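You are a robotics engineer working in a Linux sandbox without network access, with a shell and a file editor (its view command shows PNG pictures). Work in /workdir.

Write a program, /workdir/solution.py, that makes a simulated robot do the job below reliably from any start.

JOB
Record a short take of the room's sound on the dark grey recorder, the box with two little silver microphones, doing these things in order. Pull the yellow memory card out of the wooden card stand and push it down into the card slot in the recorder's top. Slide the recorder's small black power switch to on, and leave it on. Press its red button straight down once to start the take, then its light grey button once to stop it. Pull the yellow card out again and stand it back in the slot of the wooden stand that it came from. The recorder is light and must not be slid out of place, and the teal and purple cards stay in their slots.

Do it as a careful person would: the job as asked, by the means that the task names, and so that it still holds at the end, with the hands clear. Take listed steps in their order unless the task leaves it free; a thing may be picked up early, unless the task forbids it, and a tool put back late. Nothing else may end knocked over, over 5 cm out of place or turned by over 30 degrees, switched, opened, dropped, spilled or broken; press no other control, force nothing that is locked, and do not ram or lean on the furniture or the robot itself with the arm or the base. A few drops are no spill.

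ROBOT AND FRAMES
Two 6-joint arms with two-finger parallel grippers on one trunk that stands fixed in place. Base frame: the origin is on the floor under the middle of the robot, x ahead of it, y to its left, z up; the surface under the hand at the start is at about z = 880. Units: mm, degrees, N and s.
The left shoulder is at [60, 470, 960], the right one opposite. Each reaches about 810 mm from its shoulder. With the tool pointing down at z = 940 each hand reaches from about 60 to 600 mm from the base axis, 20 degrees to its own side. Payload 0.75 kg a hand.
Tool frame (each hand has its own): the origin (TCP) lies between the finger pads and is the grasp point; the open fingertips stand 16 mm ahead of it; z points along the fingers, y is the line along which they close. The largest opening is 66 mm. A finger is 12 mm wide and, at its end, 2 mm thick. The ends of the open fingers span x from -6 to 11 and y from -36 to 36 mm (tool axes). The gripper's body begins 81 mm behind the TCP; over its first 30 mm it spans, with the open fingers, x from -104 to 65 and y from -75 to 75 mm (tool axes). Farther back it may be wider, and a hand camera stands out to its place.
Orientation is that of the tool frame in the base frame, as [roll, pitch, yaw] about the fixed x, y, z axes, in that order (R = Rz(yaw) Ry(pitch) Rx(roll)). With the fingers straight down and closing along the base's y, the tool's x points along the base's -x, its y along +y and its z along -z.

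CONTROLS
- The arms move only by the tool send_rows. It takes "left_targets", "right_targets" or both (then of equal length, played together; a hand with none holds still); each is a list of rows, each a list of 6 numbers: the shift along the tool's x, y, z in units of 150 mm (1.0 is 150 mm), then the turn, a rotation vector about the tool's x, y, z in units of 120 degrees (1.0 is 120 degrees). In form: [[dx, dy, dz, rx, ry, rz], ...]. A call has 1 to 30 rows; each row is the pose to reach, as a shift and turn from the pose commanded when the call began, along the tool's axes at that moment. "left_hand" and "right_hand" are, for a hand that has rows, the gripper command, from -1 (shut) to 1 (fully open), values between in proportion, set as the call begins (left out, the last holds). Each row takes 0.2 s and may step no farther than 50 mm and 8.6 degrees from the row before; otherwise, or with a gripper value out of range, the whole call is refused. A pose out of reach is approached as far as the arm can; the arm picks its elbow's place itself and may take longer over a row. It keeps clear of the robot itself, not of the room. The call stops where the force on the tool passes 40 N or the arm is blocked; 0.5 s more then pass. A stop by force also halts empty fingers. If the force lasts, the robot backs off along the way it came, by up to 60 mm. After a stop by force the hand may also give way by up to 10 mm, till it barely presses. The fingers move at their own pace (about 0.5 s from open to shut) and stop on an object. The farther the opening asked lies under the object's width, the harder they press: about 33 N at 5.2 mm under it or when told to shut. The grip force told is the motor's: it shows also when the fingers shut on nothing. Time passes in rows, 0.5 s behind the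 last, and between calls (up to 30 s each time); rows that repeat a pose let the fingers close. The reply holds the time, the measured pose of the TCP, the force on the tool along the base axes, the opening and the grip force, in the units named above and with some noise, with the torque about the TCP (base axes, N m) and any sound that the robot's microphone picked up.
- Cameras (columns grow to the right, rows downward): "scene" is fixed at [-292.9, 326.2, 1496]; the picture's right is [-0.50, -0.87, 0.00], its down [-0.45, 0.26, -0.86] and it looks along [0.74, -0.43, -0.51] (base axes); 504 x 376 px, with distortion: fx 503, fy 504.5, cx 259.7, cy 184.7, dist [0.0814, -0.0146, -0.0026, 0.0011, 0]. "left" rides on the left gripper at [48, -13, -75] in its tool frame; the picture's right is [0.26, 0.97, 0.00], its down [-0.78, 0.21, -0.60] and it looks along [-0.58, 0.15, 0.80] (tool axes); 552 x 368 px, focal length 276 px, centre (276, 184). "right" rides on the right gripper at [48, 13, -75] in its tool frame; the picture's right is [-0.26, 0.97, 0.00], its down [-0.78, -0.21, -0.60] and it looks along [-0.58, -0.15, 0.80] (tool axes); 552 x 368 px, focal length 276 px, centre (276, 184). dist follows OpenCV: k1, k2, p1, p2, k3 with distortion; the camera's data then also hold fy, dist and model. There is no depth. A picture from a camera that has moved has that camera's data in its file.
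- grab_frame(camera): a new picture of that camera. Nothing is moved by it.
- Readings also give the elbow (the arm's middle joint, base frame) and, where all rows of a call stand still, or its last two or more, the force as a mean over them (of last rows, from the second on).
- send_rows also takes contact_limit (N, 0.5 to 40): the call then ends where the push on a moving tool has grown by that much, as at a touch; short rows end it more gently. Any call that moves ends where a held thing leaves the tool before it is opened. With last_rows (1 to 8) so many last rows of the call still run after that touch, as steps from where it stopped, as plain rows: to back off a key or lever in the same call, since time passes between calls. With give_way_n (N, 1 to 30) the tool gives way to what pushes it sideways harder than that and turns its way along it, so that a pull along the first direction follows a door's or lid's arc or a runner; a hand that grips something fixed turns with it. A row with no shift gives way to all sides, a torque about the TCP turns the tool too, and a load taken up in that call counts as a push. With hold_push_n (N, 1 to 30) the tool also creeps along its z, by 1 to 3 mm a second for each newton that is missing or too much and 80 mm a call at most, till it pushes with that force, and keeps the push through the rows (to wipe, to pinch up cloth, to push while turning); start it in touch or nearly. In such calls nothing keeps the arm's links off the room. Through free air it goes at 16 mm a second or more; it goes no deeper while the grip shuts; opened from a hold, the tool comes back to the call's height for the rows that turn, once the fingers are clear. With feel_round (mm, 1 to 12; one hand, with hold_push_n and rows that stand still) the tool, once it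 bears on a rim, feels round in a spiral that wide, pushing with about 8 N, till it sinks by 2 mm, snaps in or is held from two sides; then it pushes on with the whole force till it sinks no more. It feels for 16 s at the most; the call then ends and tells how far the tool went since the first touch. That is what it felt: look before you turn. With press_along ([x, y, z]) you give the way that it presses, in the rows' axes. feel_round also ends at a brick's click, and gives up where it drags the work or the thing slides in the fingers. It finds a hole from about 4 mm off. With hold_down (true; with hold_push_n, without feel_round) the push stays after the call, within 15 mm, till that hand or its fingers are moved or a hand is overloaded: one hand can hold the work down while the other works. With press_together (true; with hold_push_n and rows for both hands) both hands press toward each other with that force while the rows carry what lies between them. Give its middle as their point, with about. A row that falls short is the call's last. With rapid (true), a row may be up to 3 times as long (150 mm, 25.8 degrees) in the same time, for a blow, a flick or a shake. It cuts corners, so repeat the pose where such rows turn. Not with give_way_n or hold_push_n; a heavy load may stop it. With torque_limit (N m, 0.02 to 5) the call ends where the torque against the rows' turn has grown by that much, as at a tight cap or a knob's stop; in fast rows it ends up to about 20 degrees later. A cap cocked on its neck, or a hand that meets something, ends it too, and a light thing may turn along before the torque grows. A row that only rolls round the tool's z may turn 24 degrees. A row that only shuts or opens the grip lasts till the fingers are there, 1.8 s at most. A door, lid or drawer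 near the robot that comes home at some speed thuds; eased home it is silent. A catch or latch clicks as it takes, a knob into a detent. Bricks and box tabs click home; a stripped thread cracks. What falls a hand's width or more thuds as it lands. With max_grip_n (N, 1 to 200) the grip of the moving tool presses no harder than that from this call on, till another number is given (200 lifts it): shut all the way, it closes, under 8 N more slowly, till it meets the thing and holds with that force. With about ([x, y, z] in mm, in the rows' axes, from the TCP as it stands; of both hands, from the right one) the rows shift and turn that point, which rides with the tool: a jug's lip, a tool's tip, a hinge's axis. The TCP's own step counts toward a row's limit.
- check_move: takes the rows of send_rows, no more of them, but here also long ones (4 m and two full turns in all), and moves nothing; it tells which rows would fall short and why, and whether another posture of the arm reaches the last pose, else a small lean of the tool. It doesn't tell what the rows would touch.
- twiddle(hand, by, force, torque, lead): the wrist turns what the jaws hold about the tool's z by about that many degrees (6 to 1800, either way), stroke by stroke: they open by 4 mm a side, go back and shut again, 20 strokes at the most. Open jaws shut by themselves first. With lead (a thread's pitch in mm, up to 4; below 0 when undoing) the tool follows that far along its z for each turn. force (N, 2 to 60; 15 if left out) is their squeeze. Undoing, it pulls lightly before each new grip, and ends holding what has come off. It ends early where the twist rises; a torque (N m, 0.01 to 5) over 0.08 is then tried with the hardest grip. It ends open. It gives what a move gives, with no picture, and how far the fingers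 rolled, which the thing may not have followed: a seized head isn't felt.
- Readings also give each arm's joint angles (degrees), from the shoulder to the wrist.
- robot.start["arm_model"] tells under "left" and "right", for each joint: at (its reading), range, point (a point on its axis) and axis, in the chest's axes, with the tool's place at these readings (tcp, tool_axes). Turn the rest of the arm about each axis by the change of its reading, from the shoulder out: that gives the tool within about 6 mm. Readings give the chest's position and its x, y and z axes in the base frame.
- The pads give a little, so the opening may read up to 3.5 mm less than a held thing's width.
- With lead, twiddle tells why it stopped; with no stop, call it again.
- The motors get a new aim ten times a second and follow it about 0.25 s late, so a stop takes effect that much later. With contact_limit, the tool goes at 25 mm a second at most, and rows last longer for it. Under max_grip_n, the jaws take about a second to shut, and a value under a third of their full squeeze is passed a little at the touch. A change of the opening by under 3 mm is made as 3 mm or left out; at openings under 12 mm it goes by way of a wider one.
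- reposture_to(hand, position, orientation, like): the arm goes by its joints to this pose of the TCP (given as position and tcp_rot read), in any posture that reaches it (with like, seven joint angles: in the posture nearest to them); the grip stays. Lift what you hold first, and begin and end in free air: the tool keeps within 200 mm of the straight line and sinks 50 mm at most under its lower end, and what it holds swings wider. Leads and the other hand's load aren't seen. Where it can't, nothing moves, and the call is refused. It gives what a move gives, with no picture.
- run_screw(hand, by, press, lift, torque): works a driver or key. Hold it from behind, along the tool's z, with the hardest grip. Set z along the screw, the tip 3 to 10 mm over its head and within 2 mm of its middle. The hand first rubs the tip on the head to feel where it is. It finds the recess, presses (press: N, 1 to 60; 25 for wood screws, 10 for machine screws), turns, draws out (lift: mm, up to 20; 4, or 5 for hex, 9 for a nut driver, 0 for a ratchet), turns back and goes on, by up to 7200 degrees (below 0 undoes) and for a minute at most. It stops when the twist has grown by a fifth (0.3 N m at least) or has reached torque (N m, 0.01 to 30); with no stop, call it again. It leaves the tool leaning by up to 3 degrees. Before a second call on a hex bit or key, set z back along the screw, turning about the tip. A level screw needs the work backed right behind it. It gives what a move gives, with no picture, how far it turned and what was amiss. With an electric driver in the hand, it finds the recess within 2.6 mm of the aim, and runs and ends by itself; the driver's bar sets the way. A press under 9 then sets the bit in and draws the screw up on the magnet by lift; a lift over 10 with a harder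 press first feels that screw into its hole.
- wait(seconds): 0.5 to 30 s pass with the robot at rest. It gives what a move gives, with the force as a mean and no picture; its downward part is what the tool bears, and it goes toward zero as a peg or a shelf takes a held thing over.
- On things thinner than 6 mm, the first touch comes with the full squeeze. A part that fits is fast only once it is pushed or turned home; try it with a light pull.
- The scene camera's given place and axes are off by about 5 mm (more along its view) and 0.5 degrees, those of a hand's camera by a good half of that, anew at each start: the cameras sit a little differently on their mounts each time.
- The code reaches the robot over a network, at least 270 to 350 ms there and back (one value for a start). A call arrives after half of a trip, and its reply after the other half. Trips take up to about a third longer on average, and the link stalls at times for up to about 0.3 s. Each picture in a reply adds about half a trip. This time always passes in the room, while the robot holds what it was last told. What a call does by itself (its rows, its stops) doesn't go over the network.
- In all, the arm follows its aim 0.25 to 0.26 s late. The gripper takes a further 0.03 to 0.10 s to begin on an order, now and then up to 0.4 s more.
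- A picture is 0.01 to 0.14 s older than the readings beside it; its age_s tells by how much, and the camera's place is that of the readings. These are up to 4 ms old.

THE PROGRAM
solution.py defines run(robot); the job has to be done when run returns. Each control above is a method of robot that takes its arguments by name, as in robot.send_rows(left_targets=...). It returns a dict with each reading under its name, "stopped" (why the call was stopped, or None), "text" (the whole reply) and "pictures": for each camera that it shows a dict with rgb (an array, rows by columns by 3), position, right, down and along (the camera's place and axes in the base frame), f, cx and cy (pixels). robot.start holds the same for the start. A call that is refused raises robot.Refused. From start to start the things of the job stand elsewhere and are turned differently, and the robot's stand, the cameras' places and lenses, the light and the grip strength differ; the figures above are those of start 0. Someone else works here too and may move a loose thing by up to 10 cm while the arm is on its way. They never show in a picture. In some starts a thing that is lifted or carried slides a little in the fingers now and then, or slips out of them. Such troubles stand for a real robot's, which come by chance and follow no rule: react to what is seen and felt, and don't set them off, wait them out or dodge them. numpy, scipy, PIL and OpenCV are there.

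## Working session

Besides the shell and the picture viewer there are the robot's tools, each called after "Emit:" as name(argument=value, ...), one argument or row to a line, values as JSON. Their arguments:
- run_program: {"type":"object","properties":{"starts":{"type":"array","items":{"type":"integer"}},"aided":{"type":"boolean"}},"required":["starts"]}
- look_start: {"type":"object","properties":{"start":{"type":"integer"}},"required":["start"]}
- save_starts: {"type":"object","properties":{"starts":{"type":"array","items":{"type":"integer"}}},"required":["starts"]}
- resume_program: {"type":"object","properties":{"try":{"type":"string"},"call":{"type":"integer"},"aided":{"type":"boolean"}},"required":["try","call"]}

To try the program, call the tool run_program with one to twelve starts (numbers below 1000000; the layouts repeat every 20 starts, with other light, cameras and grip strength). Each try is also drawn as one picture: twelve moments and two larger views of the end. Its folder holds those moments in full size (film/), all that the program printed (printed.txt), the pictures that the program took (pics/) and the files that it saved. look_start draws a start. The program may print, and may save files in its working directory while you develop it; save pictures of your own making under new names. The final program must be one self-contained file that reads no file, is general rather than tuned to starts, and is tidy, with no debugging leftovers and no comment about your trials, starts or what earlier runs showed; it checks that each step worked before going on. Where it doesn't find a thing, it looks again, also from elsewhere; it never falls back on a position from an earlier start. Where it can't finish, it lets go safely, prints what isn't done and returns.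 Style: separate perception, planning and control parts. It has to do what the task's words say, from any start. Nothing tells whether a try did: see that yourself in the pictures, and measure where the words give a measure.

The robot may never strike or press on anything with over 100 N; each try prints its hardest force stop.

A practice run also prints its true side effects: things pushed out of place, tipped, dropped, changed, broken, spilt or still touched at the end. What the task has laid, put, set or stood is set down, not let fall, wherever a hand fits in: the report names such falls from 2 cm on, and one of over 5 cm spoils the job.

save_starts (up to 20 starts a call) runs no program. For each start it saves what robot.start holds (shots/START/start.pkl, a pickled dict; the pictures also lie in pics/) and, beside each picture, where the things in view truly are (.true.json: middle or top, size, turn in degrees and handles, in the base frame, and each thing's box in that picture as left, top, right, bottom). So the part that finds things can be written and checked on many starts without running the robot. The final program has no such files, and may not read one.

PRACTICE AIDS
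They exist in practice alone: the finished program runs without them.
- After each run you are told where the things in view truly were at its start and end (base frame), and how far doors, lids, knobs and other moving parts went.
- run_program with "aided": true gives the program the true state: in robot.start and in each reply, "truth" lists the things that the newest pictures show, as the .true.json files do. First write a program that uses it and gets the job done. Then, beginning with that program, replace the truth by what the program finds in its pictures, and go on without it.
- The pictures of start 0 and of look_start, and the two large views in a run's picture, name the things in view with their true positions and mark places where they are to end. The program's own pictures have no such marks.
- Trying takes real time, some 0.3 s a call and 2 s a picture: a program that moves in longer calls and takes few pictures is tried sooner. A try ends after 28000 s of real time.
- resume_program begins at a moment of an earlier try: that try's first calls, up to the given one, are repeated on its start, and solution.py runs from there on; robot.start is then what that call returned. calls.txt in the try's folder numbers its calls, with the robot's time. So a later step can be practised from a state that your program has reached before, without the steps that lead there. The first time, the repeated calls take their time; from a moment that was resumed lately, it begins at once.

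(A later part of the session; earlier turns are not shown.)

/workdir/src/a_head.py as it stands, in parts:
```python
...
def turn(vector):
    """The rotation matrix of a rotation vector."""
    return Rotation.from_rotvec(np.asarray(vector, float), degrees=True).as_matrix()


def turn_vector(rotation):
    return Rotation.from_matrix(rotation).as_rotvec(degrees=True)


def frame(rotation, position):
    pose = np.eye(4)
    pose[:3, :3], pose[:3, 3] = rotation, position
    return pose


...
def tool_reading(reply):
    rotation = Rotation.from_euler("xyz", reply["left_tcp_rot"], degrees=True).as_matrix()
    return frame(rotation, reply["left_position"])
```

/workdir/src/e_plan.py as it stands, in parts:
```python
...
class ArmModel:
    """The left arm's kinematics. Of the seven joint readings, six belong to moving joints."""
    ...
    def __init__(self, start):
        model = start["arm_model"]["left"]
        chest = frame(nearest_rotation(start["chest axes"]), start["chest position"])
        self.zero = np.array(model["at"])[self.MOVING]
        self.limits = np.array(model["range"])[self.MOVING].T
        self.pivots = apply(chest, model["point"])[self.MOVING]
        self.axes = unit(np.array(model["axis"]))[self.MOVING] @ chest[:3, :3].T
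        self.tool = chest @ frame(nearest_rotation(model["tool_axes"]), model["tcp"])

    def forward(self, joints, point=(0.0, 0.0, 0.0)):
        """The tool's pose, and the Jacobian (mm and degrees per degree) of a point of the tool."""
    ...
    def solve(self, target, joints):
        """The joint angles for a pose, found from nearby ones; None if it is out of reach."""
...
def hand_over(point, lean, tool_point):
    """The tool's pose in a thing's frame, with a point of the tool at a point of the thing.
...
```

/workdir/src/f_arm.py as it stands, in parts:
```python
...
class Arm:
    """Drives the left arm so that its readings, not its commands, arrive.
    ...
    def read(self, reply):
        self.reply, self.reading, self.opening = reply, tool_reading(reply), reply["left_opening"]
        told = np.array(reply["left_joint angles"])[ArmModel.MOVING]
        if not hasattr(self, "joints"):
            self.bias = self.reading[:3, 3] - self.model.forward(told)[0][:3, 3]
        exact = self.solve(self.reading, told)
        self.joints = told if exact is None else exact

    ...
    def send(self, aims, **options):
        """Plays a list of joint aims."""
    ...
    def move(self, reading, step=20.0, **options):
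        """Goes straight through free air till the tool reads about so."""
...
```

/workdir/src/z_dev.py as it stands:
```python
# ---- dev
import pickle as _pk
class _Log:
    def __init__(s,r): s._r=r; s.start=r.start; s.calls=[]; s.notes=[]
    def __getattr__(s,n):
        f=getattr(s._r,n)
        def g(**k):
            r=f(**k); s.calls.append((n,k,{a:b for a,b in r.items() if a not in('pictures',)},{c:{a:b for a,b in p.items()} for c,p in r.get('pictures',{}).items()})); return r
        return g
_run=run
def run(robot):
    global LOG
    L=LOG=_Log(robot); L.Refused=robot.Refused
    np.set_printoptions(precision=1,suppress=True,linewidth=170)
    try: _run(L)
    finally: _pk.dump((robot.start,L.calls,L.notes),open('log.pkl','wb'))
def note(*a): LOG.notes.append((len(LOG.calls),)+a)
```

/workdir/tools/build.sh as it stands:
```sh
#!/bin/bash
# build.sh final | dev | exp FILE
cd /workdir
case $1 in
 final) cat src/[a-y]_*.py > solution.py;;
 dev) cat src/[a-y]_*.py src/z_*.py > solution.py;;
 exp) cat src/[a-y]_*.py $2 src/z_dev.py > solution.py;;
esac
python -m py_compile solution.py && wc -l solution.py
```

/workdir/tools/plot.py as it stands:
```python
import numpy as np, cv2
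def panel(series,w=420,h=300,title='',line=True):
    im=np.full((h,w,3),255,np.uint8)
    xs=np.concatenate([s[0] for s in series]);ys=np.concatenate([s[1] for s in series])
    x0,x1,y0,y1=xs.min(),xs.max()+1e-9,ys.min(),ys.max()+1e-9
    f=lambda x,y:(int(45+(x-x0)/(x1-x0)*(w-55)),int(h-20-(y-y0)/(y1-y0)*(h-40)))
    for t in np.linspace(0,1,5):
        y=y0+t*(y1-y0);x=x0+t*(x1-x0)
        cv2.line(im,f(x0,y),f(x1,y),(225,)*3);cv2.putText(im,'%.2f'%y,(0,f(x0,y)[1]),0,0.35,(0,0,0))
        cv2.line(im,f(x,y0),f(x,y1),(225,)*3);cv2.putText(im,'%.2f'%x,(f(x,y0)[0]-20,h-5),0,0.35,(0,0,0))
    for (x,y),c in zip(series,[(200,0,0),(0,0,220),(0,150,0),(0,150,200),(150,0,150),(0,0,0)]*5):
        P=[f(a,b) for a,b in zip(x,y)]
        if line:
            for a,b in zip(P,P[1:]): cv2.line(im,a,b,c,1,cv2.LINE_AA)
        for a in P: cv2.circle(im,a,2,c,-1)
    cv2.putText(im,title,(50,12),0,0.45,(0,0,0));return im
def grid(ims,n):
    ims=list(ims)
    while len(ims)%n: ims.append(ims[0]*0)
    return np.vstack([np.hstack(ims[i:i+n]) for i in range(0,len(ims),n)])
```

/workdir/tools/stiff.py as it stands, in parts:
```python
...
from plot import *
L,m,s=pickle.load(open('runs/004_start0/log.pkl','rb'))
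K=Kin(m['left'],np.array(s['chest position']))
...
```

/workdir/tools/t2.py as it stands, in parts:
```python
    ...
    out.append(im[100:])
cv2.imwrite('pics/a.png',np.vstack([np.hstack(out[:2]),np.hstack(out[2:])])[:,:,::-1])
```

Emit:
run_program(
  starts=[0],
  aided=true,
)

```text
start 0: the program ran to its end; ended at 78 s after 67 calls; force stops 0; side effects: none; picture: runs/008_start0/film.png
truly, at the start (base frame, mm): memory card middle [424.0, 95.0, 902.0], turned -90.0 degrees; recorder's card slot top [469.0, 175.0, 906.0], turned -90.0 degrees; recorder power switch middle [410.0, 170.0, 923.0], slid to 0.0 (shut 0.0, open 12.0); recorder's red button middle [416.0, 285.0, 920.0], slid to -0.0 (shut 0.0, open 2.0); recorder's grey button middle [416.0, 240.0, 920.0], slid to -0.0 (shut 0.0, open 2.0); card stand's left slot top [424.0, 95.0, 886.0], turned -90.0 degrees; aux channel fader middle [315.0, -458.0, 939.0], slid to -0.0 (shut 0.0, open 56.0); effects channel fader middle [317.0, -489.0, 939.0], slid to -0.0 (shut 0.0, open 56.0); computer channel fader middle [314.0, -427.0, 939.0], slid to -0.0 (shut 0.0, open 56.0); keys channel fader middle [313.0, -396.0, 939.0], slid to -0.0 (shut 0.0, open 56.0); main fader middle [319.0, -550.0, 939.0], slid to -0.0 (shut 0.0, open 56.0); aux pan knob middle [408.0, -454.0, 951.0], turned to 135.0 degrees (shut 0.0, open 270.0); effects pan knob middle [410.0, -485.0, 951.0], turned to 135.0 degrees (shut 0.0, open 270.0); guitar channel fader middle [311.0, -365.0, 939.0], slid to -0.0 (shut 0.0, open 56.0); computer pan knob middle [407.0, -423.0, 951.0], turned to 135.0 degrees (shut 0.0, open 270.0); keys pan knob middle [406.0, -392.0, 951.0], turned to 135.0 degrees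 (shut 0.0, open 270.0)
truly, at the end (base frame, mm): memory card middle [470.0, 175.0, 922.0], turned -88.0 degrees; recorder's card slot top [469.0, 175.0, 906.0], turned -90.0 degrees; recorder power switch middle [410.0, 170.0, 923.0], slid to 0.0 (shut 0.0, open 12.0); recorder's red button middle [416.0, 285.0, 920.0], slid to -0.0 (shut 0.0, open 2.0); recorder's grey button middle [416.0, 240.0, 920.0], slid to -0.0 (shut 0.0, open 2.0); card stand's left slot top [426.0, 95.0, 886.0], turned -91.0 degrees; aux channel fader middle [315.0, -458.0, 939.0], slid to -0.0 (shut 0.0, open 56.0); effects channel fader middle [317.0, -489.0, 939.0], slid to -0.0 (shut 0.0, open 56.0); computer channel fader middle [314.0, -427.0, 939.0], slid to -0.0 (shut 0.0, open 56.0); desk recorder middle [468.0, 230.0, 899.0], turned -90.0 degrees; keys channel fader middle [313.0, -396.0, 939.0], slid to -0.0 (shut 0.0, open 56.0); main fader middle [319.0, -550.0, 939.0], slid to -0.0 (shut 0.0, open 56.0); aux pan knob middle [408.0, -454.0, 951.0], turned to 135.0 degrees (shut 0.0, open 270.0); effects pan knob middle [410.0, -485.0, 951.0], turned to 135.0 degrees (shut 0.0, open 270.0); guitar channel fader middle [311.0, -365.0, 939.0], slid to -0.0 (shut 0.0, open 56.0); computer pan knob middle [407.0, -423.0, 951.0], turned to 135.0 degrees (shut 0.0, open 270.0)
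truly, parts that move: recorder power switch slides from 0 (shut) to 12 (open) mm: 0 at the start, 0 to 0 on the way, 0 at the end; recorder's red button slides from 0 (shut) to 2 (open) mm: -0 at the start, -0 to -0 on the way, -0 at the end; recorder's grey button slides from 0 (shut) to 2 (open) mm: -0 at the start, -0 to -0 on the way, -0 at the end; aux channel fader slides from 0 (shut) to 56 (open) mm: -0 at the start, -0 to -0 on the way, -0 at the end; effects channel fader slides from 0 (shut) to 56 (open) mm: -0 at the start, -0 to -0 on the way, -0 at the end; computer channel fader slides from 0 (shut) to 56 (open) mm: -0 at the start, -0 to -0 on the way, -0 at the end; keys channel fader slides from 0 (shut) to 56 (open) mm: -0 at the start, -0 to -0 on the way, -0 at the end; main fader slides from 0 (shut) to 56 (open) mm: -0 at the start, -0 to -0 on the way, -0 at the end
.1] at [ -20.  -136.3   29.5] d [ 1.3 -1.4 -0.3] yaw 0.3
mq 1.0
10 card True (61, 61) E [ 1.3 -2.9 -2.2] at [ 0.3 47.1 34. ] d [-0.6  0.2 -0.6] yaw 0.3
settled 1 [-0.2  0.5 -0.3]
13 card True (51, 51) E [ 1.2 -3.  -2.2] at [-0.1 47.6  6.6] d [-0.5  0.6 -0.6] yaw 0.4
settled 4 [ 0.2  0.  -0.9]
18 card True (52, 52) E [ 1.2 -3.  -2.2] at [ 0.4 46.9  9.3] d [ 0.6 -0.   0.4] yaw 0.4
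grip 0.9 33.2
20 card True (50, 50) E [ 1.2 -3.  -2.2] at [ 1.2 47.4  9.7] d [-0.7  0.   0.1] yaw 0.2
22 card True (55, 57) E [ 1.2 -2.8 -2.1] at [ 0.2 47.1 31.5] d [-1.3  0.   0. ] yaw -0.1
24 card True (67, 68) E [ 1.2 -2.9 -1.9] at [ 2.4 47.  64.6] d [0.1 0.  0.5] yaw -0.3
26 card True (76, 76) E [ 1.  -3.  -2.2] at [-71.8  59.3  69.4] d [-1.6 -1.4  1. ] yaw -0.8
28 reco True (124, 124) E [ 1.4 -2.6 -2.3] at [ 22.6 -13.9  55.5] d [ 0.6  1.7 -0.1] yaw -0.1
30 reco True (48, 60) E [ 1.5 -2.6 -2.2] at [ 26.7 -52.6  37. ] d [-0.3 -1.1 -0.3] yaw 0.1
32 reco True (51, 60) E [ 1.5 -2.6 -2.2] at [ 23.4 -54.1  24.6] d [-0.5  0.   0. ] yaw 0.2
settled 2 [-0.2 -0.4  0.7]
35 reco True (50, 62) E [ 1.5 -2.7 -2.2] at [ 25.  -52.6  24.7] d [-0.1  0.1  0.2] yaw 0.2
settled 7 [-0.6  0.7 -0.3]
[-0.2  1.6  4.6] [-15.9, 5.3, -2.7] [ 1. 13. -1. -1. -7.  1.] []
[-0.1  1.7  3.9] [-7.7, 4.2, 2.8] [ 2. 16. -2. -2. -6. -1.] []
[0.1 1.8 0.7] [-10.9, 5.1, 0.7] [ 2. 15. -1. -1. -6. -1.] []
48 reco True (54, 67) E [ 1.5 -2.7 -2.2] at [ 25.1 -51.2  22. ] d [-0.2  0.2  0. ] yaw 0.2
[-0.3  1.9 -2.5] [-9.7, 4.9, 1.6] [ 1. 15. -0. -1. -7. -1.] []
[-0.5  1.9 -4.7] [-11.1, 5.1, 1.6] [ 1. 15.  0. -1. -7. -1.] []
[-0.3  1.6 -7.5] [-3.4, 1.4, 3.4] [ 1. 16. -0. -1. -5. -1.] []
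[-0.1  1.8 -9.7] [-0.1, 0.3, 6.4] [ 2. 17. -1. -2. -4.  3.] []
53 reco True (54, 65) E [ 1.5 -2.9 -2.2] at [ 25.4 -51.8  11.6] d [ 0.1 -0.3 -0. ] yaw 0.2
[ -0.2   1.5 -13.1] [-4.6, 2.4, 4.2] [ 1. 17. -2. -2. -3.  2.] []
[ -0.3   1.5 -13.1] [-5.6, 3.6, 6.8] [ 1. 20. -1. -2. -4.  3.] []
[  0.    1.1 -13.2] [-16.4, 8.7, 4.8] [ 1. 22.  2. -2. -5.  1.] []
[ -0.1   0.4 -13.4] [-2.5, 2.8, 11.1] [ 1. 25.  2. -3. -5.  0.] []
[  0.1   0.1 -13.4] [-13.5, 6.6, 11.4] [ 2. 28.  2. -6. -5.  0.] []
59 reco True (50, 64) E [ 1.4 -2.9 -2.2] at [ 25.7 -52.9   8.2] d [-0.1  0.3  0.3] yaw 0.2
62 reco True (127, 147) E [ 1.7 -2.5 -2.3] at [ 25.4 -51.8   6.2] d [ 0.  -0.2 -0.5] yaw 0.4
64 reco True (162, 212) E [ 1.7 -2.5 -2.2] at [ 24.6 -51.9  43.8] d [ 0.2 -0.4  0.1] yaw 0.3
67 reco True (208, 238) E [ 1.5 -2.7 -1.9] at [-48.8 -28.5  62.4] d [-0.3  0.9  0.6] yaw 0.4
```

```bash
cd /workdir; cat > tools/show.py <<'E'
import sys,pickle,numpy as np,cv2
# show.py RUN call,call,... [x0,y0,x1,y1] [scale] [cols] [gamma]
import glob
run=glob.glob('runs/'+sys.argv[1]+'*')[0]
s,calls,notes=pickle.load(open(run+'/log.pkl','rb'))
box=[int(v) for v in sys.argv[3].split(',')] if len(sys.argv)>3 else [0,0,552,368]
sc=float(sys.argv[4]) if len(sys.argv)>4 else 1; cols=int(sys.argv[5]) if len(sys.argv)>5 else 3; g=float(sys.argv[6]) if len(sys.argv)>6 else .7
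out=[]
for c in sys.argv[2].split(','):
    p=list(calls[int(c)-1][3].values())[0]['rgb'];im=np.zeros((400,600,3),np.uint8);im[:p.shape[0],:p.shape[1]]=p[:400,:600]
    im=cv2.resize((255*(im[box[1]:box[3],box[0]:box[2]]/255.)**g).astype(np.uint8),None,fx=sc,fy=sc,interpolation=cv2.INTER_CUBIC)
    cv2.putText(im,c,(4,16),0,.55,(0,255,255),2);out.append(im)
while len(out)%cols: out.append(out[0]*0)
cv2.imwrite('pics/a.png',np.vstack([np.hstack(out[i:i+cols]) for i in range(0,len(out),cols)])[:,:,::-1])
E
head -8 runs/008_start0/printed.txt; python tools/show.py 008 18,20,22,26,28,35,48,59 200,60,360,200 2.4 4
```

```text
solution.py:71: RuntimeWarning: invalid value encountered in divide
  return vectors / np.linalg.norm(vectors, axis=-1, keepdims=True)
2 reco True (249, 252) E [ 1.3 -2.1 -0.4] at [-40.9  19.3  82.8] d [-0.7 -0.7 -4.1] yaw 1.7
4 reco True (347, 379) E [ 1.6 -2.6 -1.7] at [-0.8 -8.  67.8] d [0.5 0.3 0. ] yaw 0.6
6 card True (64, 75) E [ 1.4 -2.6 -1.7] at [-61.6  29.5  72. ] d [-1.9  0.7  0.9] yaw 0.7
8 card True (96, 96) E [ 1.4 -3.  -1.6] at [-0.1 43.2 52.2] d [-0.1 -3.6 -2.3] yaw 0.8
8 reco True (92, 92) E [ 1.3 -2.8 -2.1] at [ -20.  -136.3   29.5] d [ 1.3 -1.4 -0.3] yaw 0.3
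mq 1.0
```

View /workdir/pics/a.png

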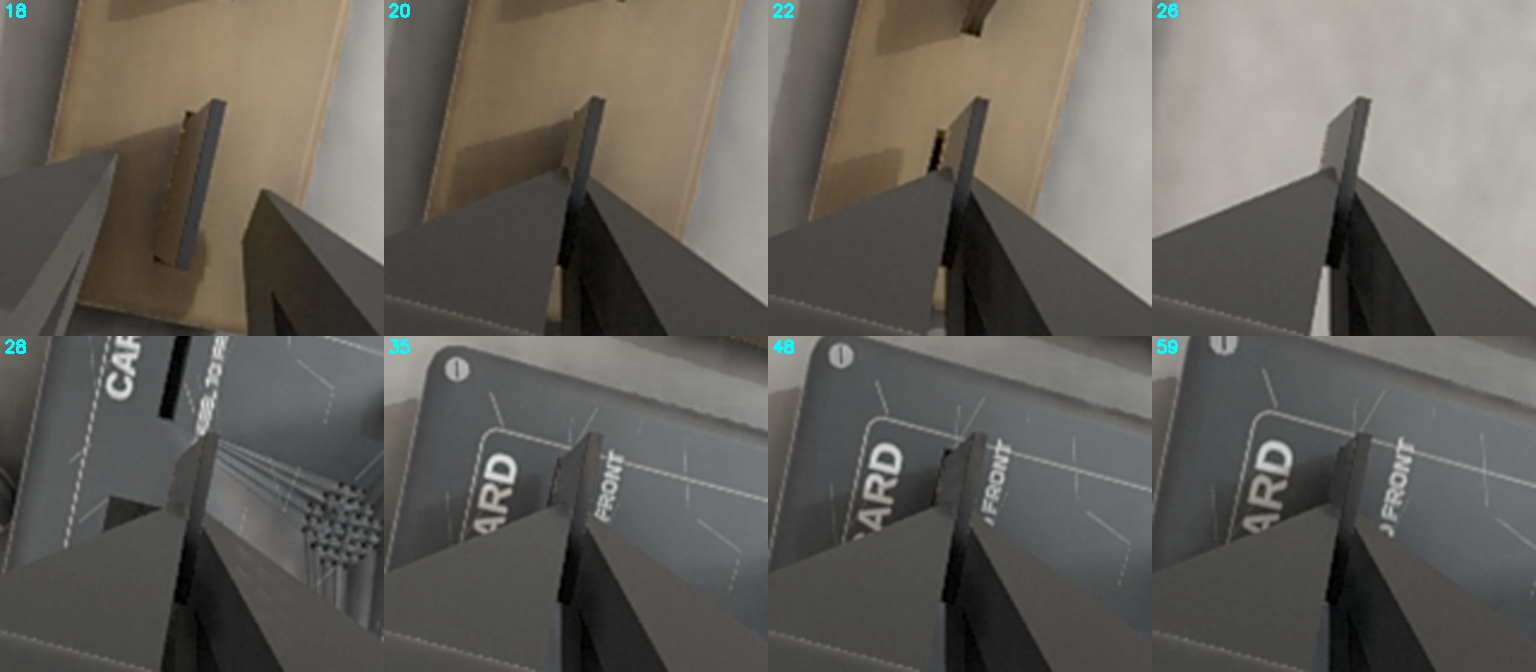

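```bash
cd /workdir; python tools/show.py 008 62,64,67 0,0,552,368 1 3; python - <<'E'
import pickle,numpy as np
np.set_printoptions(precision=2,suppress=True,linewidth=170)
s,calls,notes=pickle.load(open('runs/008_start0/log.pkl','rb'))
for i,(n,k,r,p) in enumerate(calls,1):
    if n=='send_rows' and (11<=i<=21 or 31<=i<=47):
        rows=np.array(k['left_targets'])[-1]*([150]*3+[120]*3)
        print(i,rows,r['left_position'],r['left_tcp_rot'],np.array(r['left_joint angles'])[[0,1,3,4,5]])
print(calls[53][2]['text'][-400:]); print({k for c in calls for k in c[2]})
E
```

```text
11 [1.11 1.87 1.12 0.58 0.19 0.18] [426.2, 110.4, 942.7] [177.3, -31.4, -85.9] [34.7 21.8 88.4 31.9 55.5]
12 [-14.58  -2.27  19.93  -0.88  -0.38  -0.46] [426.6, 111.0, 919.5] [176.3, -31.4, -85.5] [34.4 23.8 89.9 33.7 53.4]
14 [ 6.47 -1.64 -6.16  0.4   0.61  0.58] [426.1, 110.9, 918.9] [175.9, -31.2, -85.4] [34.4 24.  89.7 33.6 53.8]
15 [ 0.66 -0.45 -0.03 -0.19 -0.01  0.06] [427.6, 109.9, 921.2] [176.1, -31.4, -85.6] [34.4 24.  89.3 33.6 54. ]
16 [-0.59  0.84  0.41 -0.28 -0.12 -0.03] [425.8, 109.8, 921.4] [175.8, -31.4, -85.9] [34.4 24.  89.3 33.8 54.5]
17 [ 0.42 -1.93 -0.45  0.49  0.19 -0.04] [426.7, 110.3, 921.9] [175.8, -31.3, -85.7] [34.3 24.  89.1 33.6 54.5]
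19 [ 0. -0. -0. -0.  0. -0.] [428.1, 110.8, 922.2] [176.0, -31.2, -85.5] [34.3 24.  89.  33.4 54.4]
21 [ 22.28   2.53 -33.95   1.52   0.67   0.94] [428.4, 110.4, 944.0] [176.4, -31.2, -85.6] [34.4 22.4 87.1 31.9 56.9]
31 [-7.75  3.77 11.8  -0.12  0.21 -0.06] [469.4, 188.9, 959.1] [177.0, -31.4, -86.3] [23.2 21.  86.4 32.9 64.2]
33 [ 2.87 -4.7  -7.49  1.08  0.51  0.2 ] [470.9, 190.8, 958.7] [177.1, -31.5, -86.1] [22.8 21.  86.4 32.9 64.2]
34 [ 2.33  1.78  0.75 -0.25  0.    0.34] [471.0, 190.3, 959.0] [177.1, -31.5, -86.0] [22.9 21.  86.4 32.9 64.1]
36 [ 0.26  0.17 -0.08 -0.05  0.    0.04] [471.1, 189.3, 959.2] [177.2, -31.6, -86.1] [23.  21.  86.4 33.  64. ]
37 [-1.96 -0.66 -0.79 -0.11 -0.06 -0.25] [471.2, 189.2, 959.5] [177.3, -31.6, -86.1] [23.  21.  86.3 32.9 64. ]
38 [-0.29  0.42 -0.61 -0.13 -0.03 -0.03] [471.3, 189.4, 959.5] [177.3, -31.6, -86.2] [23.  21.  86.3 32.9 64. ]
39 [-0.5   0.47  0.12 -0.2  -0.06 -0.04] [469.8, 190.4, 959.3] [176.8, -31.3, -86.1] [23.  21.  86.3 32.8 64.5]
40 [ 2.32 -0.22  1.13  0.37  0.12  0.27] [470.1, 189.5, 959.5] [177.0, -31.4, -86.1] [23.  21.  86.3 32.8 64.4]
41 [-1.24 -1.76 -1.17  0.29  0.05 -0.2 ] [470.9, 189.3, 959.7] [177.3, -31.5, -86.3] [23.1 21.  86.3 32.8 64.1]
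42 [-0.51  0.71 -0.08 -0.25 -0.07 -0.04] [471.4, 189.2, 959.9] [177.4, -31.6, -86.2] [23.  21.  86.3 32.9 63.9]
43 [-0.3   0.41 -0.34 -0.14 -0.03 -0.03] [471.8, 189.3, 959.8] [177.5, -31.6, -86.3] [23.  21.  86.3 32.9 63.9]
44 [-1.79 -0.13  2.9  -0.3  -0.17 -0.2 ] [471.1, 189.6, 959.6] [177.3, -31.5, -86.3] [23.  21.  86.3 32.8 64.1]
45 [-1.56 -0.12  2.54 -0.27 -0.15 -0.17] [470.9, 191.4, 960.2] [176.8, -31.5, -86.1] [22.7 21.  86.2 33.  64.7]
46 [-1.56 -0.12  2.54 -0.27 -0.15 -0.17] [471.0, 191.6, 959.5] [176.6, -31.5, -85.7] [22.7 21.1 86.2 33.  64.7]
47 [-1.56 -0.12  2.54 -0.27 -0.15 -0.17] [471.4, 191.5, 956.3] [176.3, -31.3, -85.6] [22.7 21.5 86.1 32.9 64.6]
_rot: [179.9, -0.5, 179.6]
right_wrist_force: [-0.5, 0.0, -0.4]
right_moment: [0.0, 0.0, -0.04]
right_opening: 66.0
right_gripper_force: 0.0
right_joint angles: [-0.3, -22.2, 0.0, 116.7, 0.1, 86.0, 0.0]
right_elbow: [2.1, -470.1, 1259.9]
left joints allow a turn about the tool's z of: [270.0, -70.0]
chest position: [-0.2, -0.0, 959.9]
chest axes: [[1.0, 0.0, 0.0], [0.0, 1.0, 0.0], [0.0, 0.0, 1.0]]
{'stopped', 'right_wrist_force', 'taken', 'left_mean force', 'right_joint angles', "left joints allow a turn about the tool's z of", 'right_position', 'text', 'right_tcp_rot', 'clock', 'right_moment', 'right_gripper_force', 'left_wrist_force', 'right_opening', 'left_moment', 'right_elbow', 'truth', 'left_gripper_force', 'left_elbow', 'chest position', 'left_position', 'right_mean force', 'left_opening', 'left_joint angles', 'left_tcp_rot', 'chest axes'}
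```

View /workdir/pics/a.png

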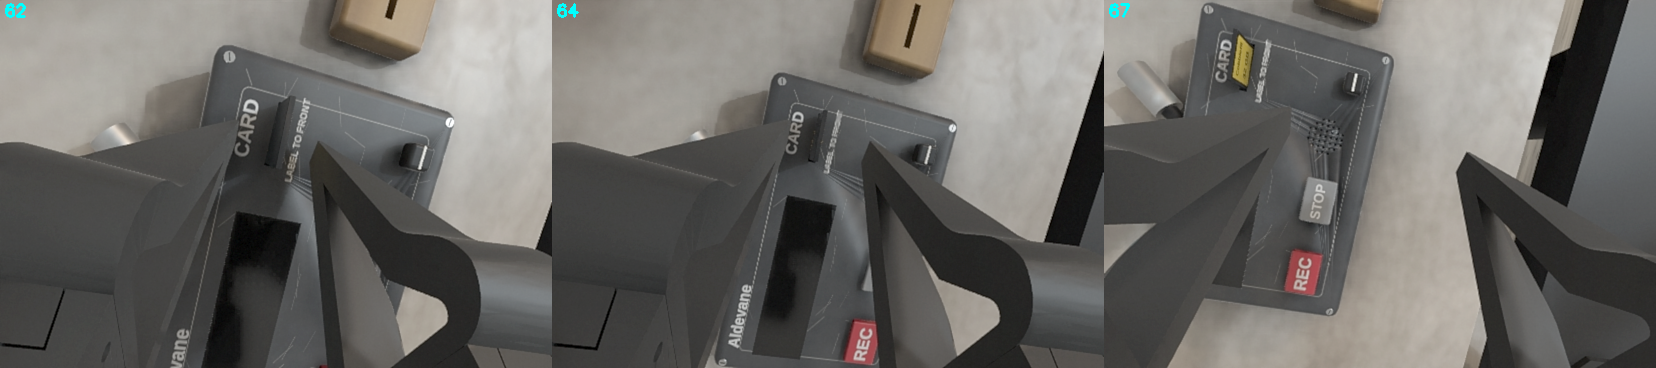

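```bash
cd /workdir; cat > tools/exp2.py <<'E'
TIP=np.array([3.0,0,16])
def run(robot):
    A=Arm(robot);T={t['name']:t for t in robot.start['truth']}
    p=np.array(T["recorder's card slot"]['top'])
    A.move(hand_over(p+[-20,20,110],30,TIP));A.move(hand_over(p+[0,0,80],30,TIP))
    a=A.aim.copy();a[1]-=1.2;A.send([a])
    def step(tag,shift=(0,0,0),rot=(0,0,0),n=1):
        row=[*(np.array(shift)/150),*(np.array(rot)/120)]
        A.read(robot.send_rows(left_targets=[row]*n));note(tag,np.array(shift),np.array(rot),A.reading.copy(),A.joints.copy())
    R=A.reading[:3,:3]
    for i in range(6): step('zero')
    for i in range(14): step('roll',rot=(0,0,.1))
    for i in range(20): step('y',R.T@[0,.25,0])
    for i in range(12): step('ab',R.T@[0,3*(-1)**(i+1),0])
    for i in range(12): step('z',R.T@[0,0,3*(-1)**(i+1)])
    for i in range(12): step('z3',R.T@[0,0,3*(-1)**(i+1)],n=4)
    for i in range(14): step('rx',rot=(.1,0,0))
    q=A.joints.copy();d=np.linalg.inv(A.model.forward(q)[0])@A.model.forward(q+np.eye(6)[1]*.3)[0]
    for i in range(12):
        e=d if i%2==0 else np.linalg.inv(d);step('sh',e[:3,3],turn_vector(e[:3,:3]))
E
tools/build.sh exp tools/exp2.py
```

```text
546 solution.py
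```

Emit:
run_program(
  starts=[0],
  aided=true,
)

```text
start 0: the program ran to its end; ended at 121 s after 105 calls; force stops 0; side effects: none; picture: runs/009_start0/film.png
truly, at the start (base frame, mm): memory card middle [424.0, 95.0, 902.0], turned -90.0 degrees; recorder's card slot top [469.0, 175.0, 906.0], turned -90.0 degrees; recorder power switch middle [410.0, 170.0, 923.0], slid to 0.0 (shut 0.0, open 12.0); recorder's red button middle [416.0, 285.0, 920.0], slid to -0.0 (shut 0.0, open 2.0); recorder's grey button middle [416.0, 240.0, 920.0], slid to -0.0 (shut 0.0, open 2.0); card stand's left slot top [424.0, 95.0, 886.0], turned -90.0 degrees; aux channel fader middle [315.0, -458.0, 939.0], slid to -0.0 (shut 0.0, open 56.0); effects channel fader middle [317.0, -489.0, 939.0], slid to -0.0 (shut 0.0, open 56.0); computer channel fader middle [314.0, -427.0, 939.0], slid to -0.0 (shut 0.0, open 56.0); keys channel fader middle [313.0, -396.0, 939.0], slid to -0.0 (shut 0.0, open 56.0); main fader middle [319.0, -550.0, 939.0], slid to -0.0 (shut 0.0, open 56.0); aux pan knob middle [408.0, -454.0, 951.0], turned to 135.0 degrees (shut 0.0, open 270.0); effects pan knob middle [410.0, -485.0, 951.0], turned to 135.0 degrees (shut 0.0, open 270.0); guitar channel fader middle [311.0, -365.0, 939.0], slid to -0.0 (shut 0.0, open 56.0); computer pan knob middle [407.0, -423.0, 951.0], turned to 135.0 degrees (shut 0.0, open 270.0); keys pan knob middle [406.0, -392.0, 951.0], turned to 135.0 degrees (shut 0.0, open 270.0)
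truly, at the end (base frame, mm): memory card middle [424.0, 95.0, 902.0], turned -90.0 degrees; recorder's card slot top [469.0, 175.0, 906.0], turned -90.0 degrees; recorder power switch middle [410.0, 170.0, 923.0], slid to 0.0 (shut 0.0, open 12.0); recorder's red button middle [416.0, 285.0, 920.0], slid to -0.0 (shut 0.0, open 2.0); recorder's grey button middle [416.0, 240.0, 920.0], slid to -0.0 (shut 0.0, open 2.0); card stand's left slot top [424.0, 95.0, 886.0], turned -90.0 degrees; aux channel fader middle [315.0, -458.0, 939.0], slid to -0.0 (shut 0.0, open 56.0); effects channel fader middle [317.0, -489.0, 939.0], slid to -0.0 (shut 0.0, open 56.0); desk recorder middle [468.0, 230.0, 899.0], turned -90.0 degrees; computer channel fader middle [314.0, -427.0, 939.0], slid to -0.0 (shut 0.0, open 56.0); keys channel fader middle [313.0, -396.0, 939.0], slid to -0.0 (shut 0.0, open 56.0); main fader middle [319.0, -550.0, 939.0], slid to -0.0 (shut 0.0, open 56.0); aux pan knob middle [408.0, -454.0, 951.0], turned to 135.0 degrees (shut 0.0, open 270.0); effects pan knob middle [410.0, -485.0, 951.0], turned to 135.0 degrees (shut 0.0, open 270.0); guitar channel fader middle [311.0, -365.0, 939.0], slid to -0.0 (shut 0.0, open 56.0); computer pan knob middle [407.0, -423.0, 951.0], turned to 135.0 degrees (shut 0.0, open 270.0)
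truly, parts that move: recorder power switch slides from 0 (shut) to 12 (open) mm: 0 at the start, 0 to 0 on the way, 0 at the end; recorder's red button slides from 0 (shut) to 2 (open) mm: -0 at the start, -0 to -0 on the way, -0 at the end; recorder's grey button slides from 0 (shut) to 2 (open) mm: -0 at the start, -0 to -0 on the way, -0 at the end; aux channel fader slides from 0 (shut) to 56 (open) mm: -0 at the start, -0 to -0 on the way, -0 at the end; effects channel fader slides from 0 (shut) to 56 (open) mm: -0 at the start, -0 to -0 on the way, -0 at the end; computer channel fader slides from 0 (shut) to 56 (open) mm: -0 at the start, -0 to -0 on the way, -0 at the end; keys channel fader slides from 0 (shut) to 56 (open) mm: -0 at the start, -0 to -0 on the way, -0 at the end; main fader slides from 0 (shut) to 56 (open) mm: -0 at the start, -0 to -0 on the way, -0 at the end
solution.py:71: RuntimeWarning: invalid value encountered in divide
  return vectors / np.linalg.norm(vectors, axis=-1, keepdims=True)
```

```bash
cd /workdir; cat > tools/p2.py <<'E'
import sys; sys.path.insert(0,'tools')
from plot import *
import pickle,glob
s,calls,notes=pickle.load(open(sorted(glob.glob('runs/*'))[-1]+'/log.pkl','rb'))
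tags=[n[1] for n in notes];Q=np.array([n[5] for n in notes]);P=np.array([n[4][:3,3] for n in notes]);x=np.arange(len(Q))*1.
print([(t,tags.index(t)) for t in dict.fromkeys(tags)])
Q-=Q[0];P-=P[0]
cv2.imwrite('pics/a.png',np.vstack([panel([(x,Q[:,j]) for j in range(6)],w=1400,h=480,title='waist blue, sh red, elbow green, forearm orange, wrist purple, roll black'),panel([(x,P[:,j]) for j in range(3)],w=1400,h=330,title='x blue y red z green')]))
E
python tools/p2.py
```

```text
[('zero', 0), ('roll', 6), ('y', 20), ('ab', 40), ('z', 52), ('z3', 64), ('rx', 76), ('sh', 90)]
```

View /workdir/pics/a.png

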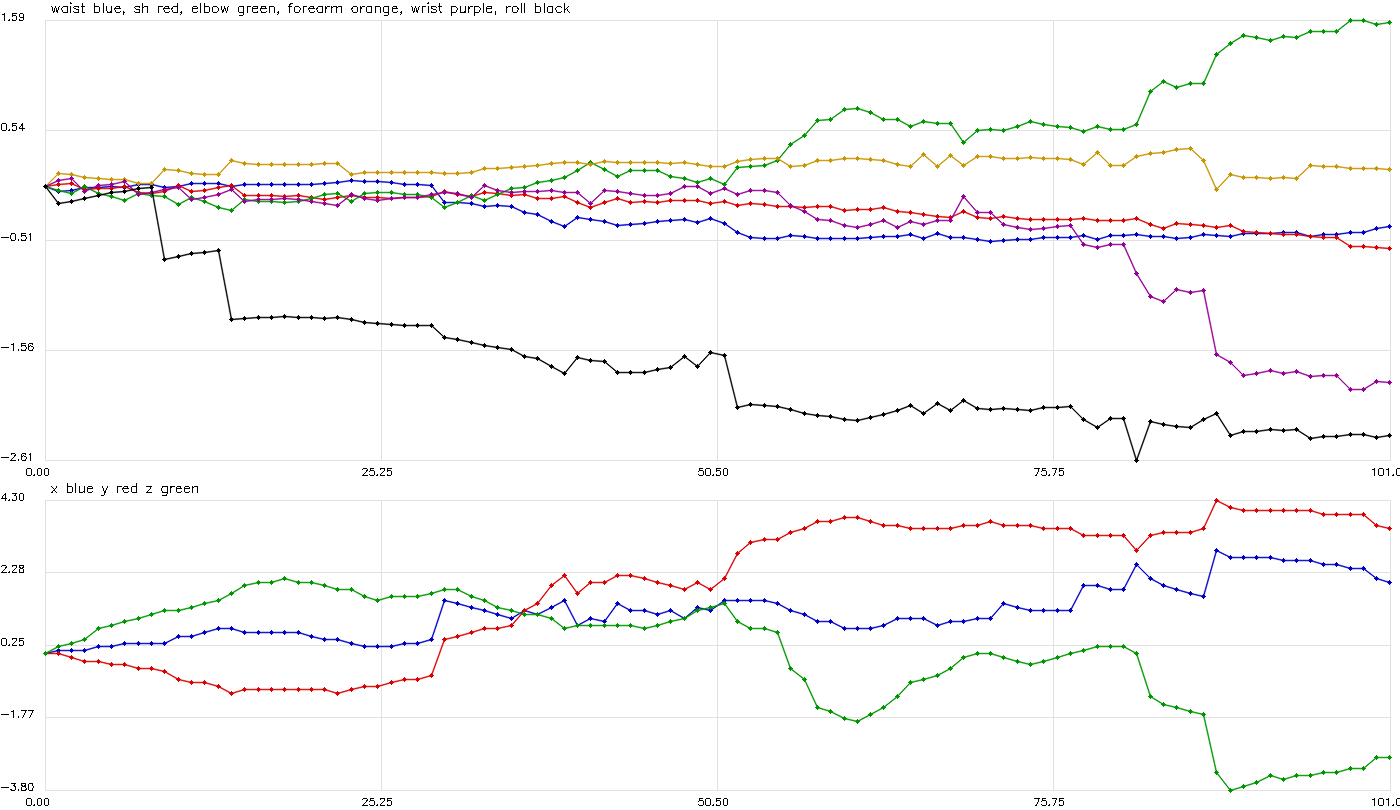

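```bash
cd /workdir; cat > tools/p3.py <<'E'
import sys; sys.path.insert(0,'tools')
from plot import *
import pickle,glob
exec(open('src/a_head.py').read()+open('src/b_see.py').read()+open('src/e_plan.py').read())
np.set_printoptions(precision=2,suppress=True,linewidth=170)
s,calls,notes=pickle.load(open('runs/009_start0/log.pkl','rb'))
M=ArmModel(s);R=[c[2] for c in calls[3:]]
Q=np.array([r['left_joint angles'] for r in R])[:,M.MOVING];P=np.array([r['left_position'] for r in R]);F=np.array([M.forward(q)[0][:3,3] for q in Q]);t=np.array([r['clock'] for r in R])
RP=np.array([r['right_position'] for r in R]);EL=np.array([r['left_elbow'] for r in R])
x=np.arange(len(Q))*1.
cv2.imwrite('pics/a.png',np.vstack([panel([(x,Q[:,j]-Q[0,j]) for j in range(6)],w=1400,h=360,title='told joints: waist blue, sh red, elbow green, forearm orange, wrist purple, roll black'),panel([(x,(P-F)[:,j]) for j in range(3)],w=1400,h=250,title='reading - fk(told)'),panel([(x,(RP-RP[0])[:,j]) for j in range(3)],w=1400,h=200,title='right position')]))
E
python tools/p3.py
```

```text
<string>:71: RuntimeWarning: invalid value encountered in divide
```

View /workdir/pics/a.png

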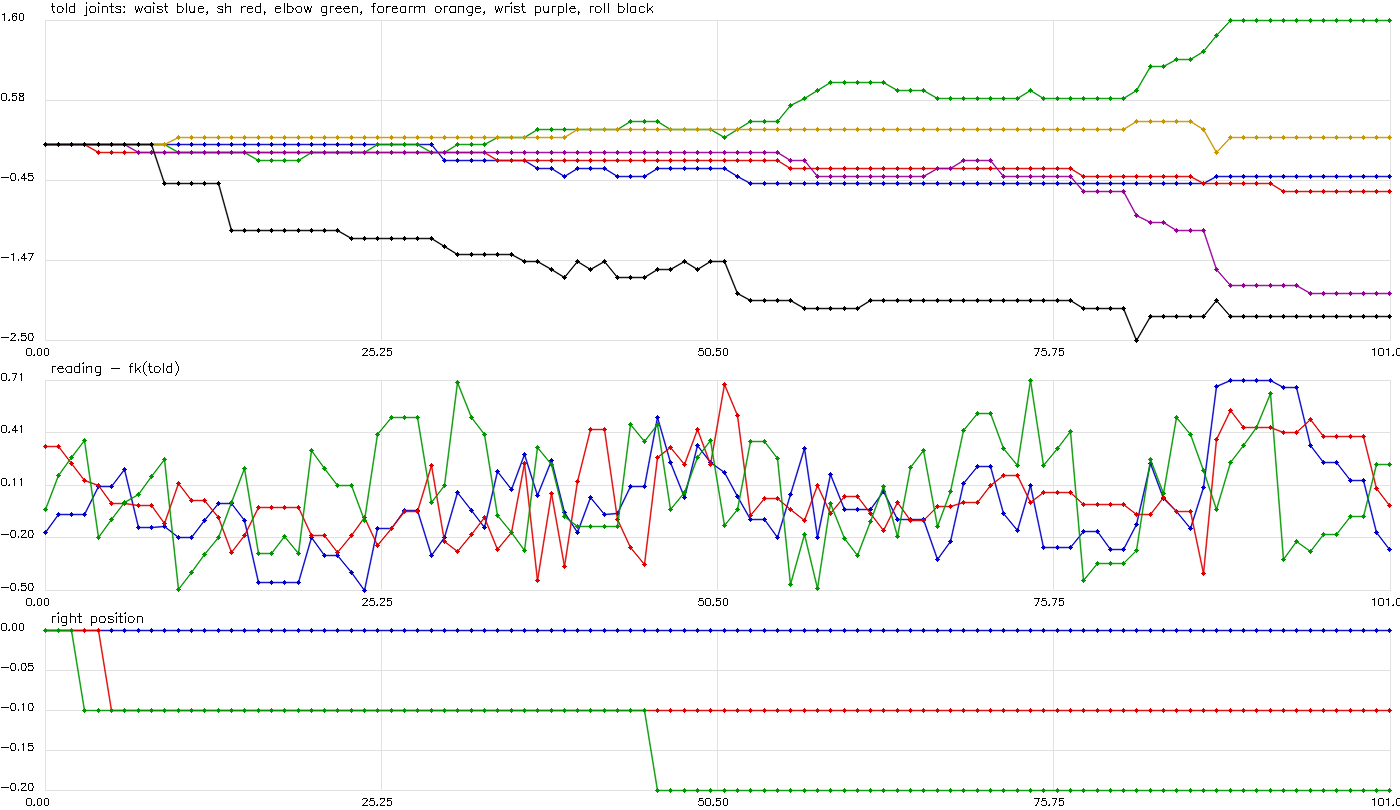

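```bash
cd /workdir; sed -i 's/        self.axes = unit(np.array(model\["axis"\]))\[self.MOVING\] @/        self.axes = unit(np.array(model["axis"])[self.MOVING]) @/' src/e_plan.py
cat > tools/p4.py <<'E'
import sys; sys.path.insert(0,'tools')
from plot import *
import pickle,glob
exec(open('src/a_head.py').read()+open('src/b_see.py').read()+open('src/e_plan.py').read())
np.set_printoptions(precision=2,suppress=True,linewidth=170)
def load(run):
    s,calls,notes=pickle.load(open(glob.glob('runs/'+run+'*')[0]+'/log.pkl','rb'))
    M=ArmModel(s);C=tool_reading(s);out=[]
    for i,(n,k,r,p) in enumerate(calls,1):
        if n!='send_rows': continue
        rows=[C@frame(turn(np.array(w[3:])*120),np.array(w[:3])*150) for w in k['left_targets']];C=rows[-1]
        told=np.array(r['left_joint angles'])[M.MOVING];q=M.solve(tool_reading(r),told)
        out.append(dict(i=i,rows=rows,q=q,told=told,aim=M.solve(C,q),C=C,T=tool_reading(r),F=np.array(r['left_wrist_force']),M=np.array(r['left_moment']),t=r['clock']))
    return s,M,out
if __name__=='__main__':
    ims=[]
    for run in sys.argv[1:]:
        s,M,D=load(run);x=np.array([d['i'] for d in D])*1.;E=np.array([d['aim']-d['q'] for d in D])
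        ims.append(panel([(x,np.clip(E[:,j]-(j==1)*np.median(E[:,1]),-1.3,1.3)) for j in range(6)],w=1500,h=450,title='aim-q: waist blue, sh red, elbow green, forearm orange, wrist purple, roll black'))
    cv2.imwrite('pics/a.png',np.vstack(ims))
E
python tools/p4.py 008 009
```

```text
(no output)
```

View /workdir/pics/a.png

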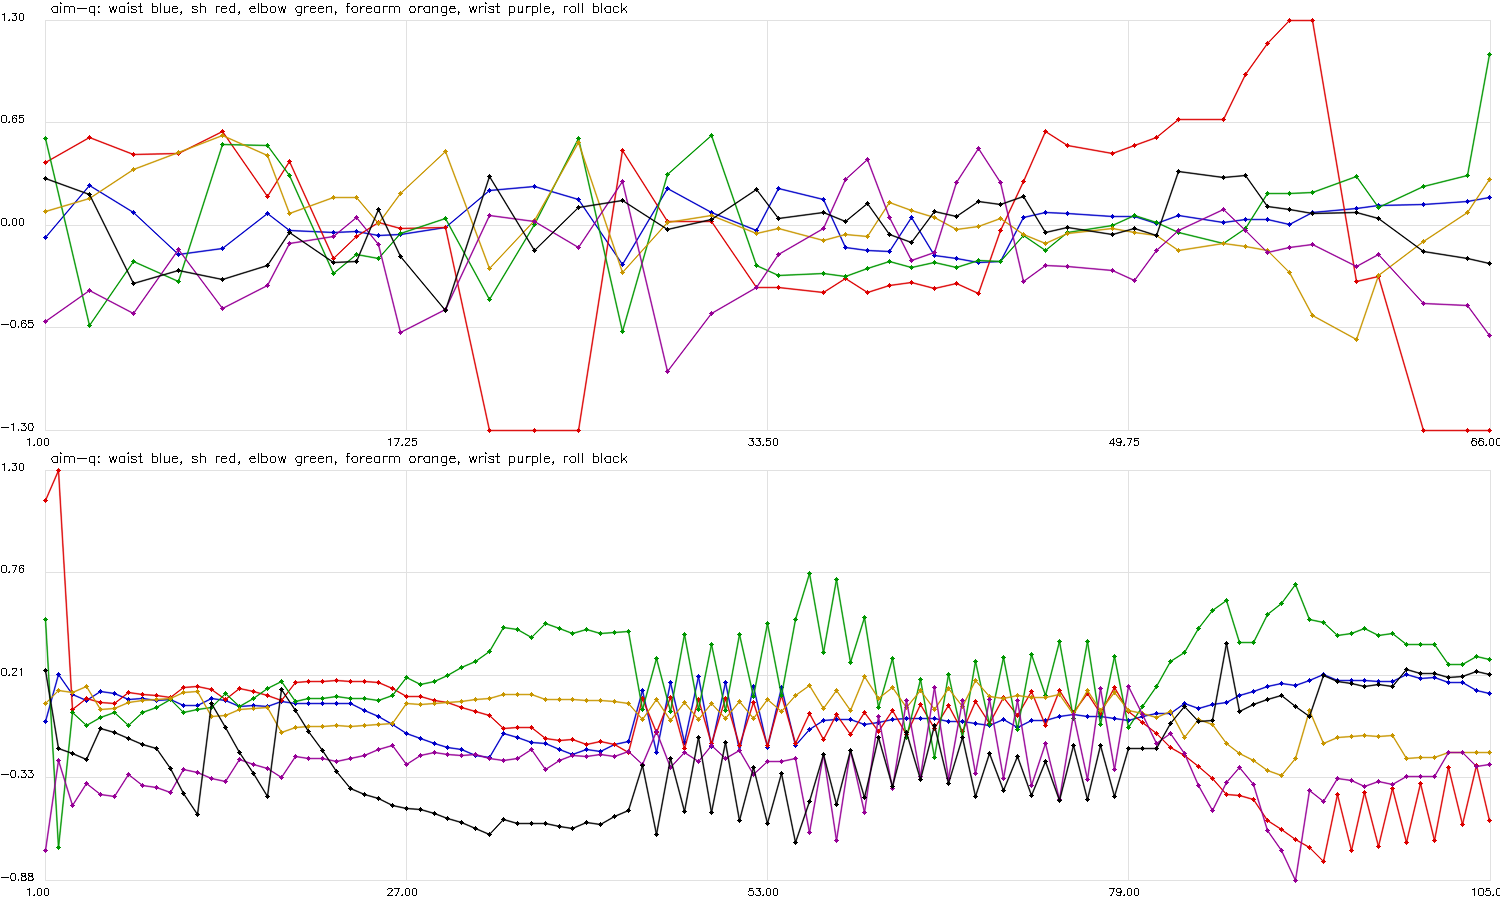

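```bash
cd /workdir; cat > tools/p5.py <<'E'
import sys; sys.path.insert(0,'tools')
from plot import *
import pickle
ims=[]
for run in ['006_start7','007_start7']:
    L=pickle.load(open('runs/'+run+'/log.pkl','rb'));A=np.array([l[1] for l in L]);Q=np.array([l[2] for l in L]);x=np.arange(len(L))*1.
    print(run,Q[0],Q[-1])
    ims.append(panel([(x,np.clip(A[:,j]-np.median(A[:,j]),-1.5,1.5)) for j in range(6)],w=1500,h=150,title='aim'))
    ims.append(panel([(x,np.clip(Q[:,j]-np.median(Q[:,j]),-1.5,1.5)) for j in range(6)],w=1500,h=330,title='q: waist blue, sh red, elbow green, forearm orange, wrist purple, roll black'))
cv2.imwrite('pics/a.png',np.vstack(ims))
E
python tools/p5.py
```

```text
006_start7 [ 2.370e+01 -3.470e+01  1.574e+02  1.000e-01  5.760e+01  2.350e+01] [  3.5  36.5  27.2   0.6 117.2 -35.7]
007_start7 [ 23.3  52.8  30.1  31.6  84.8 114.3] [ 23.3  50.1  31.9  31.6  84.3 114. ]
```

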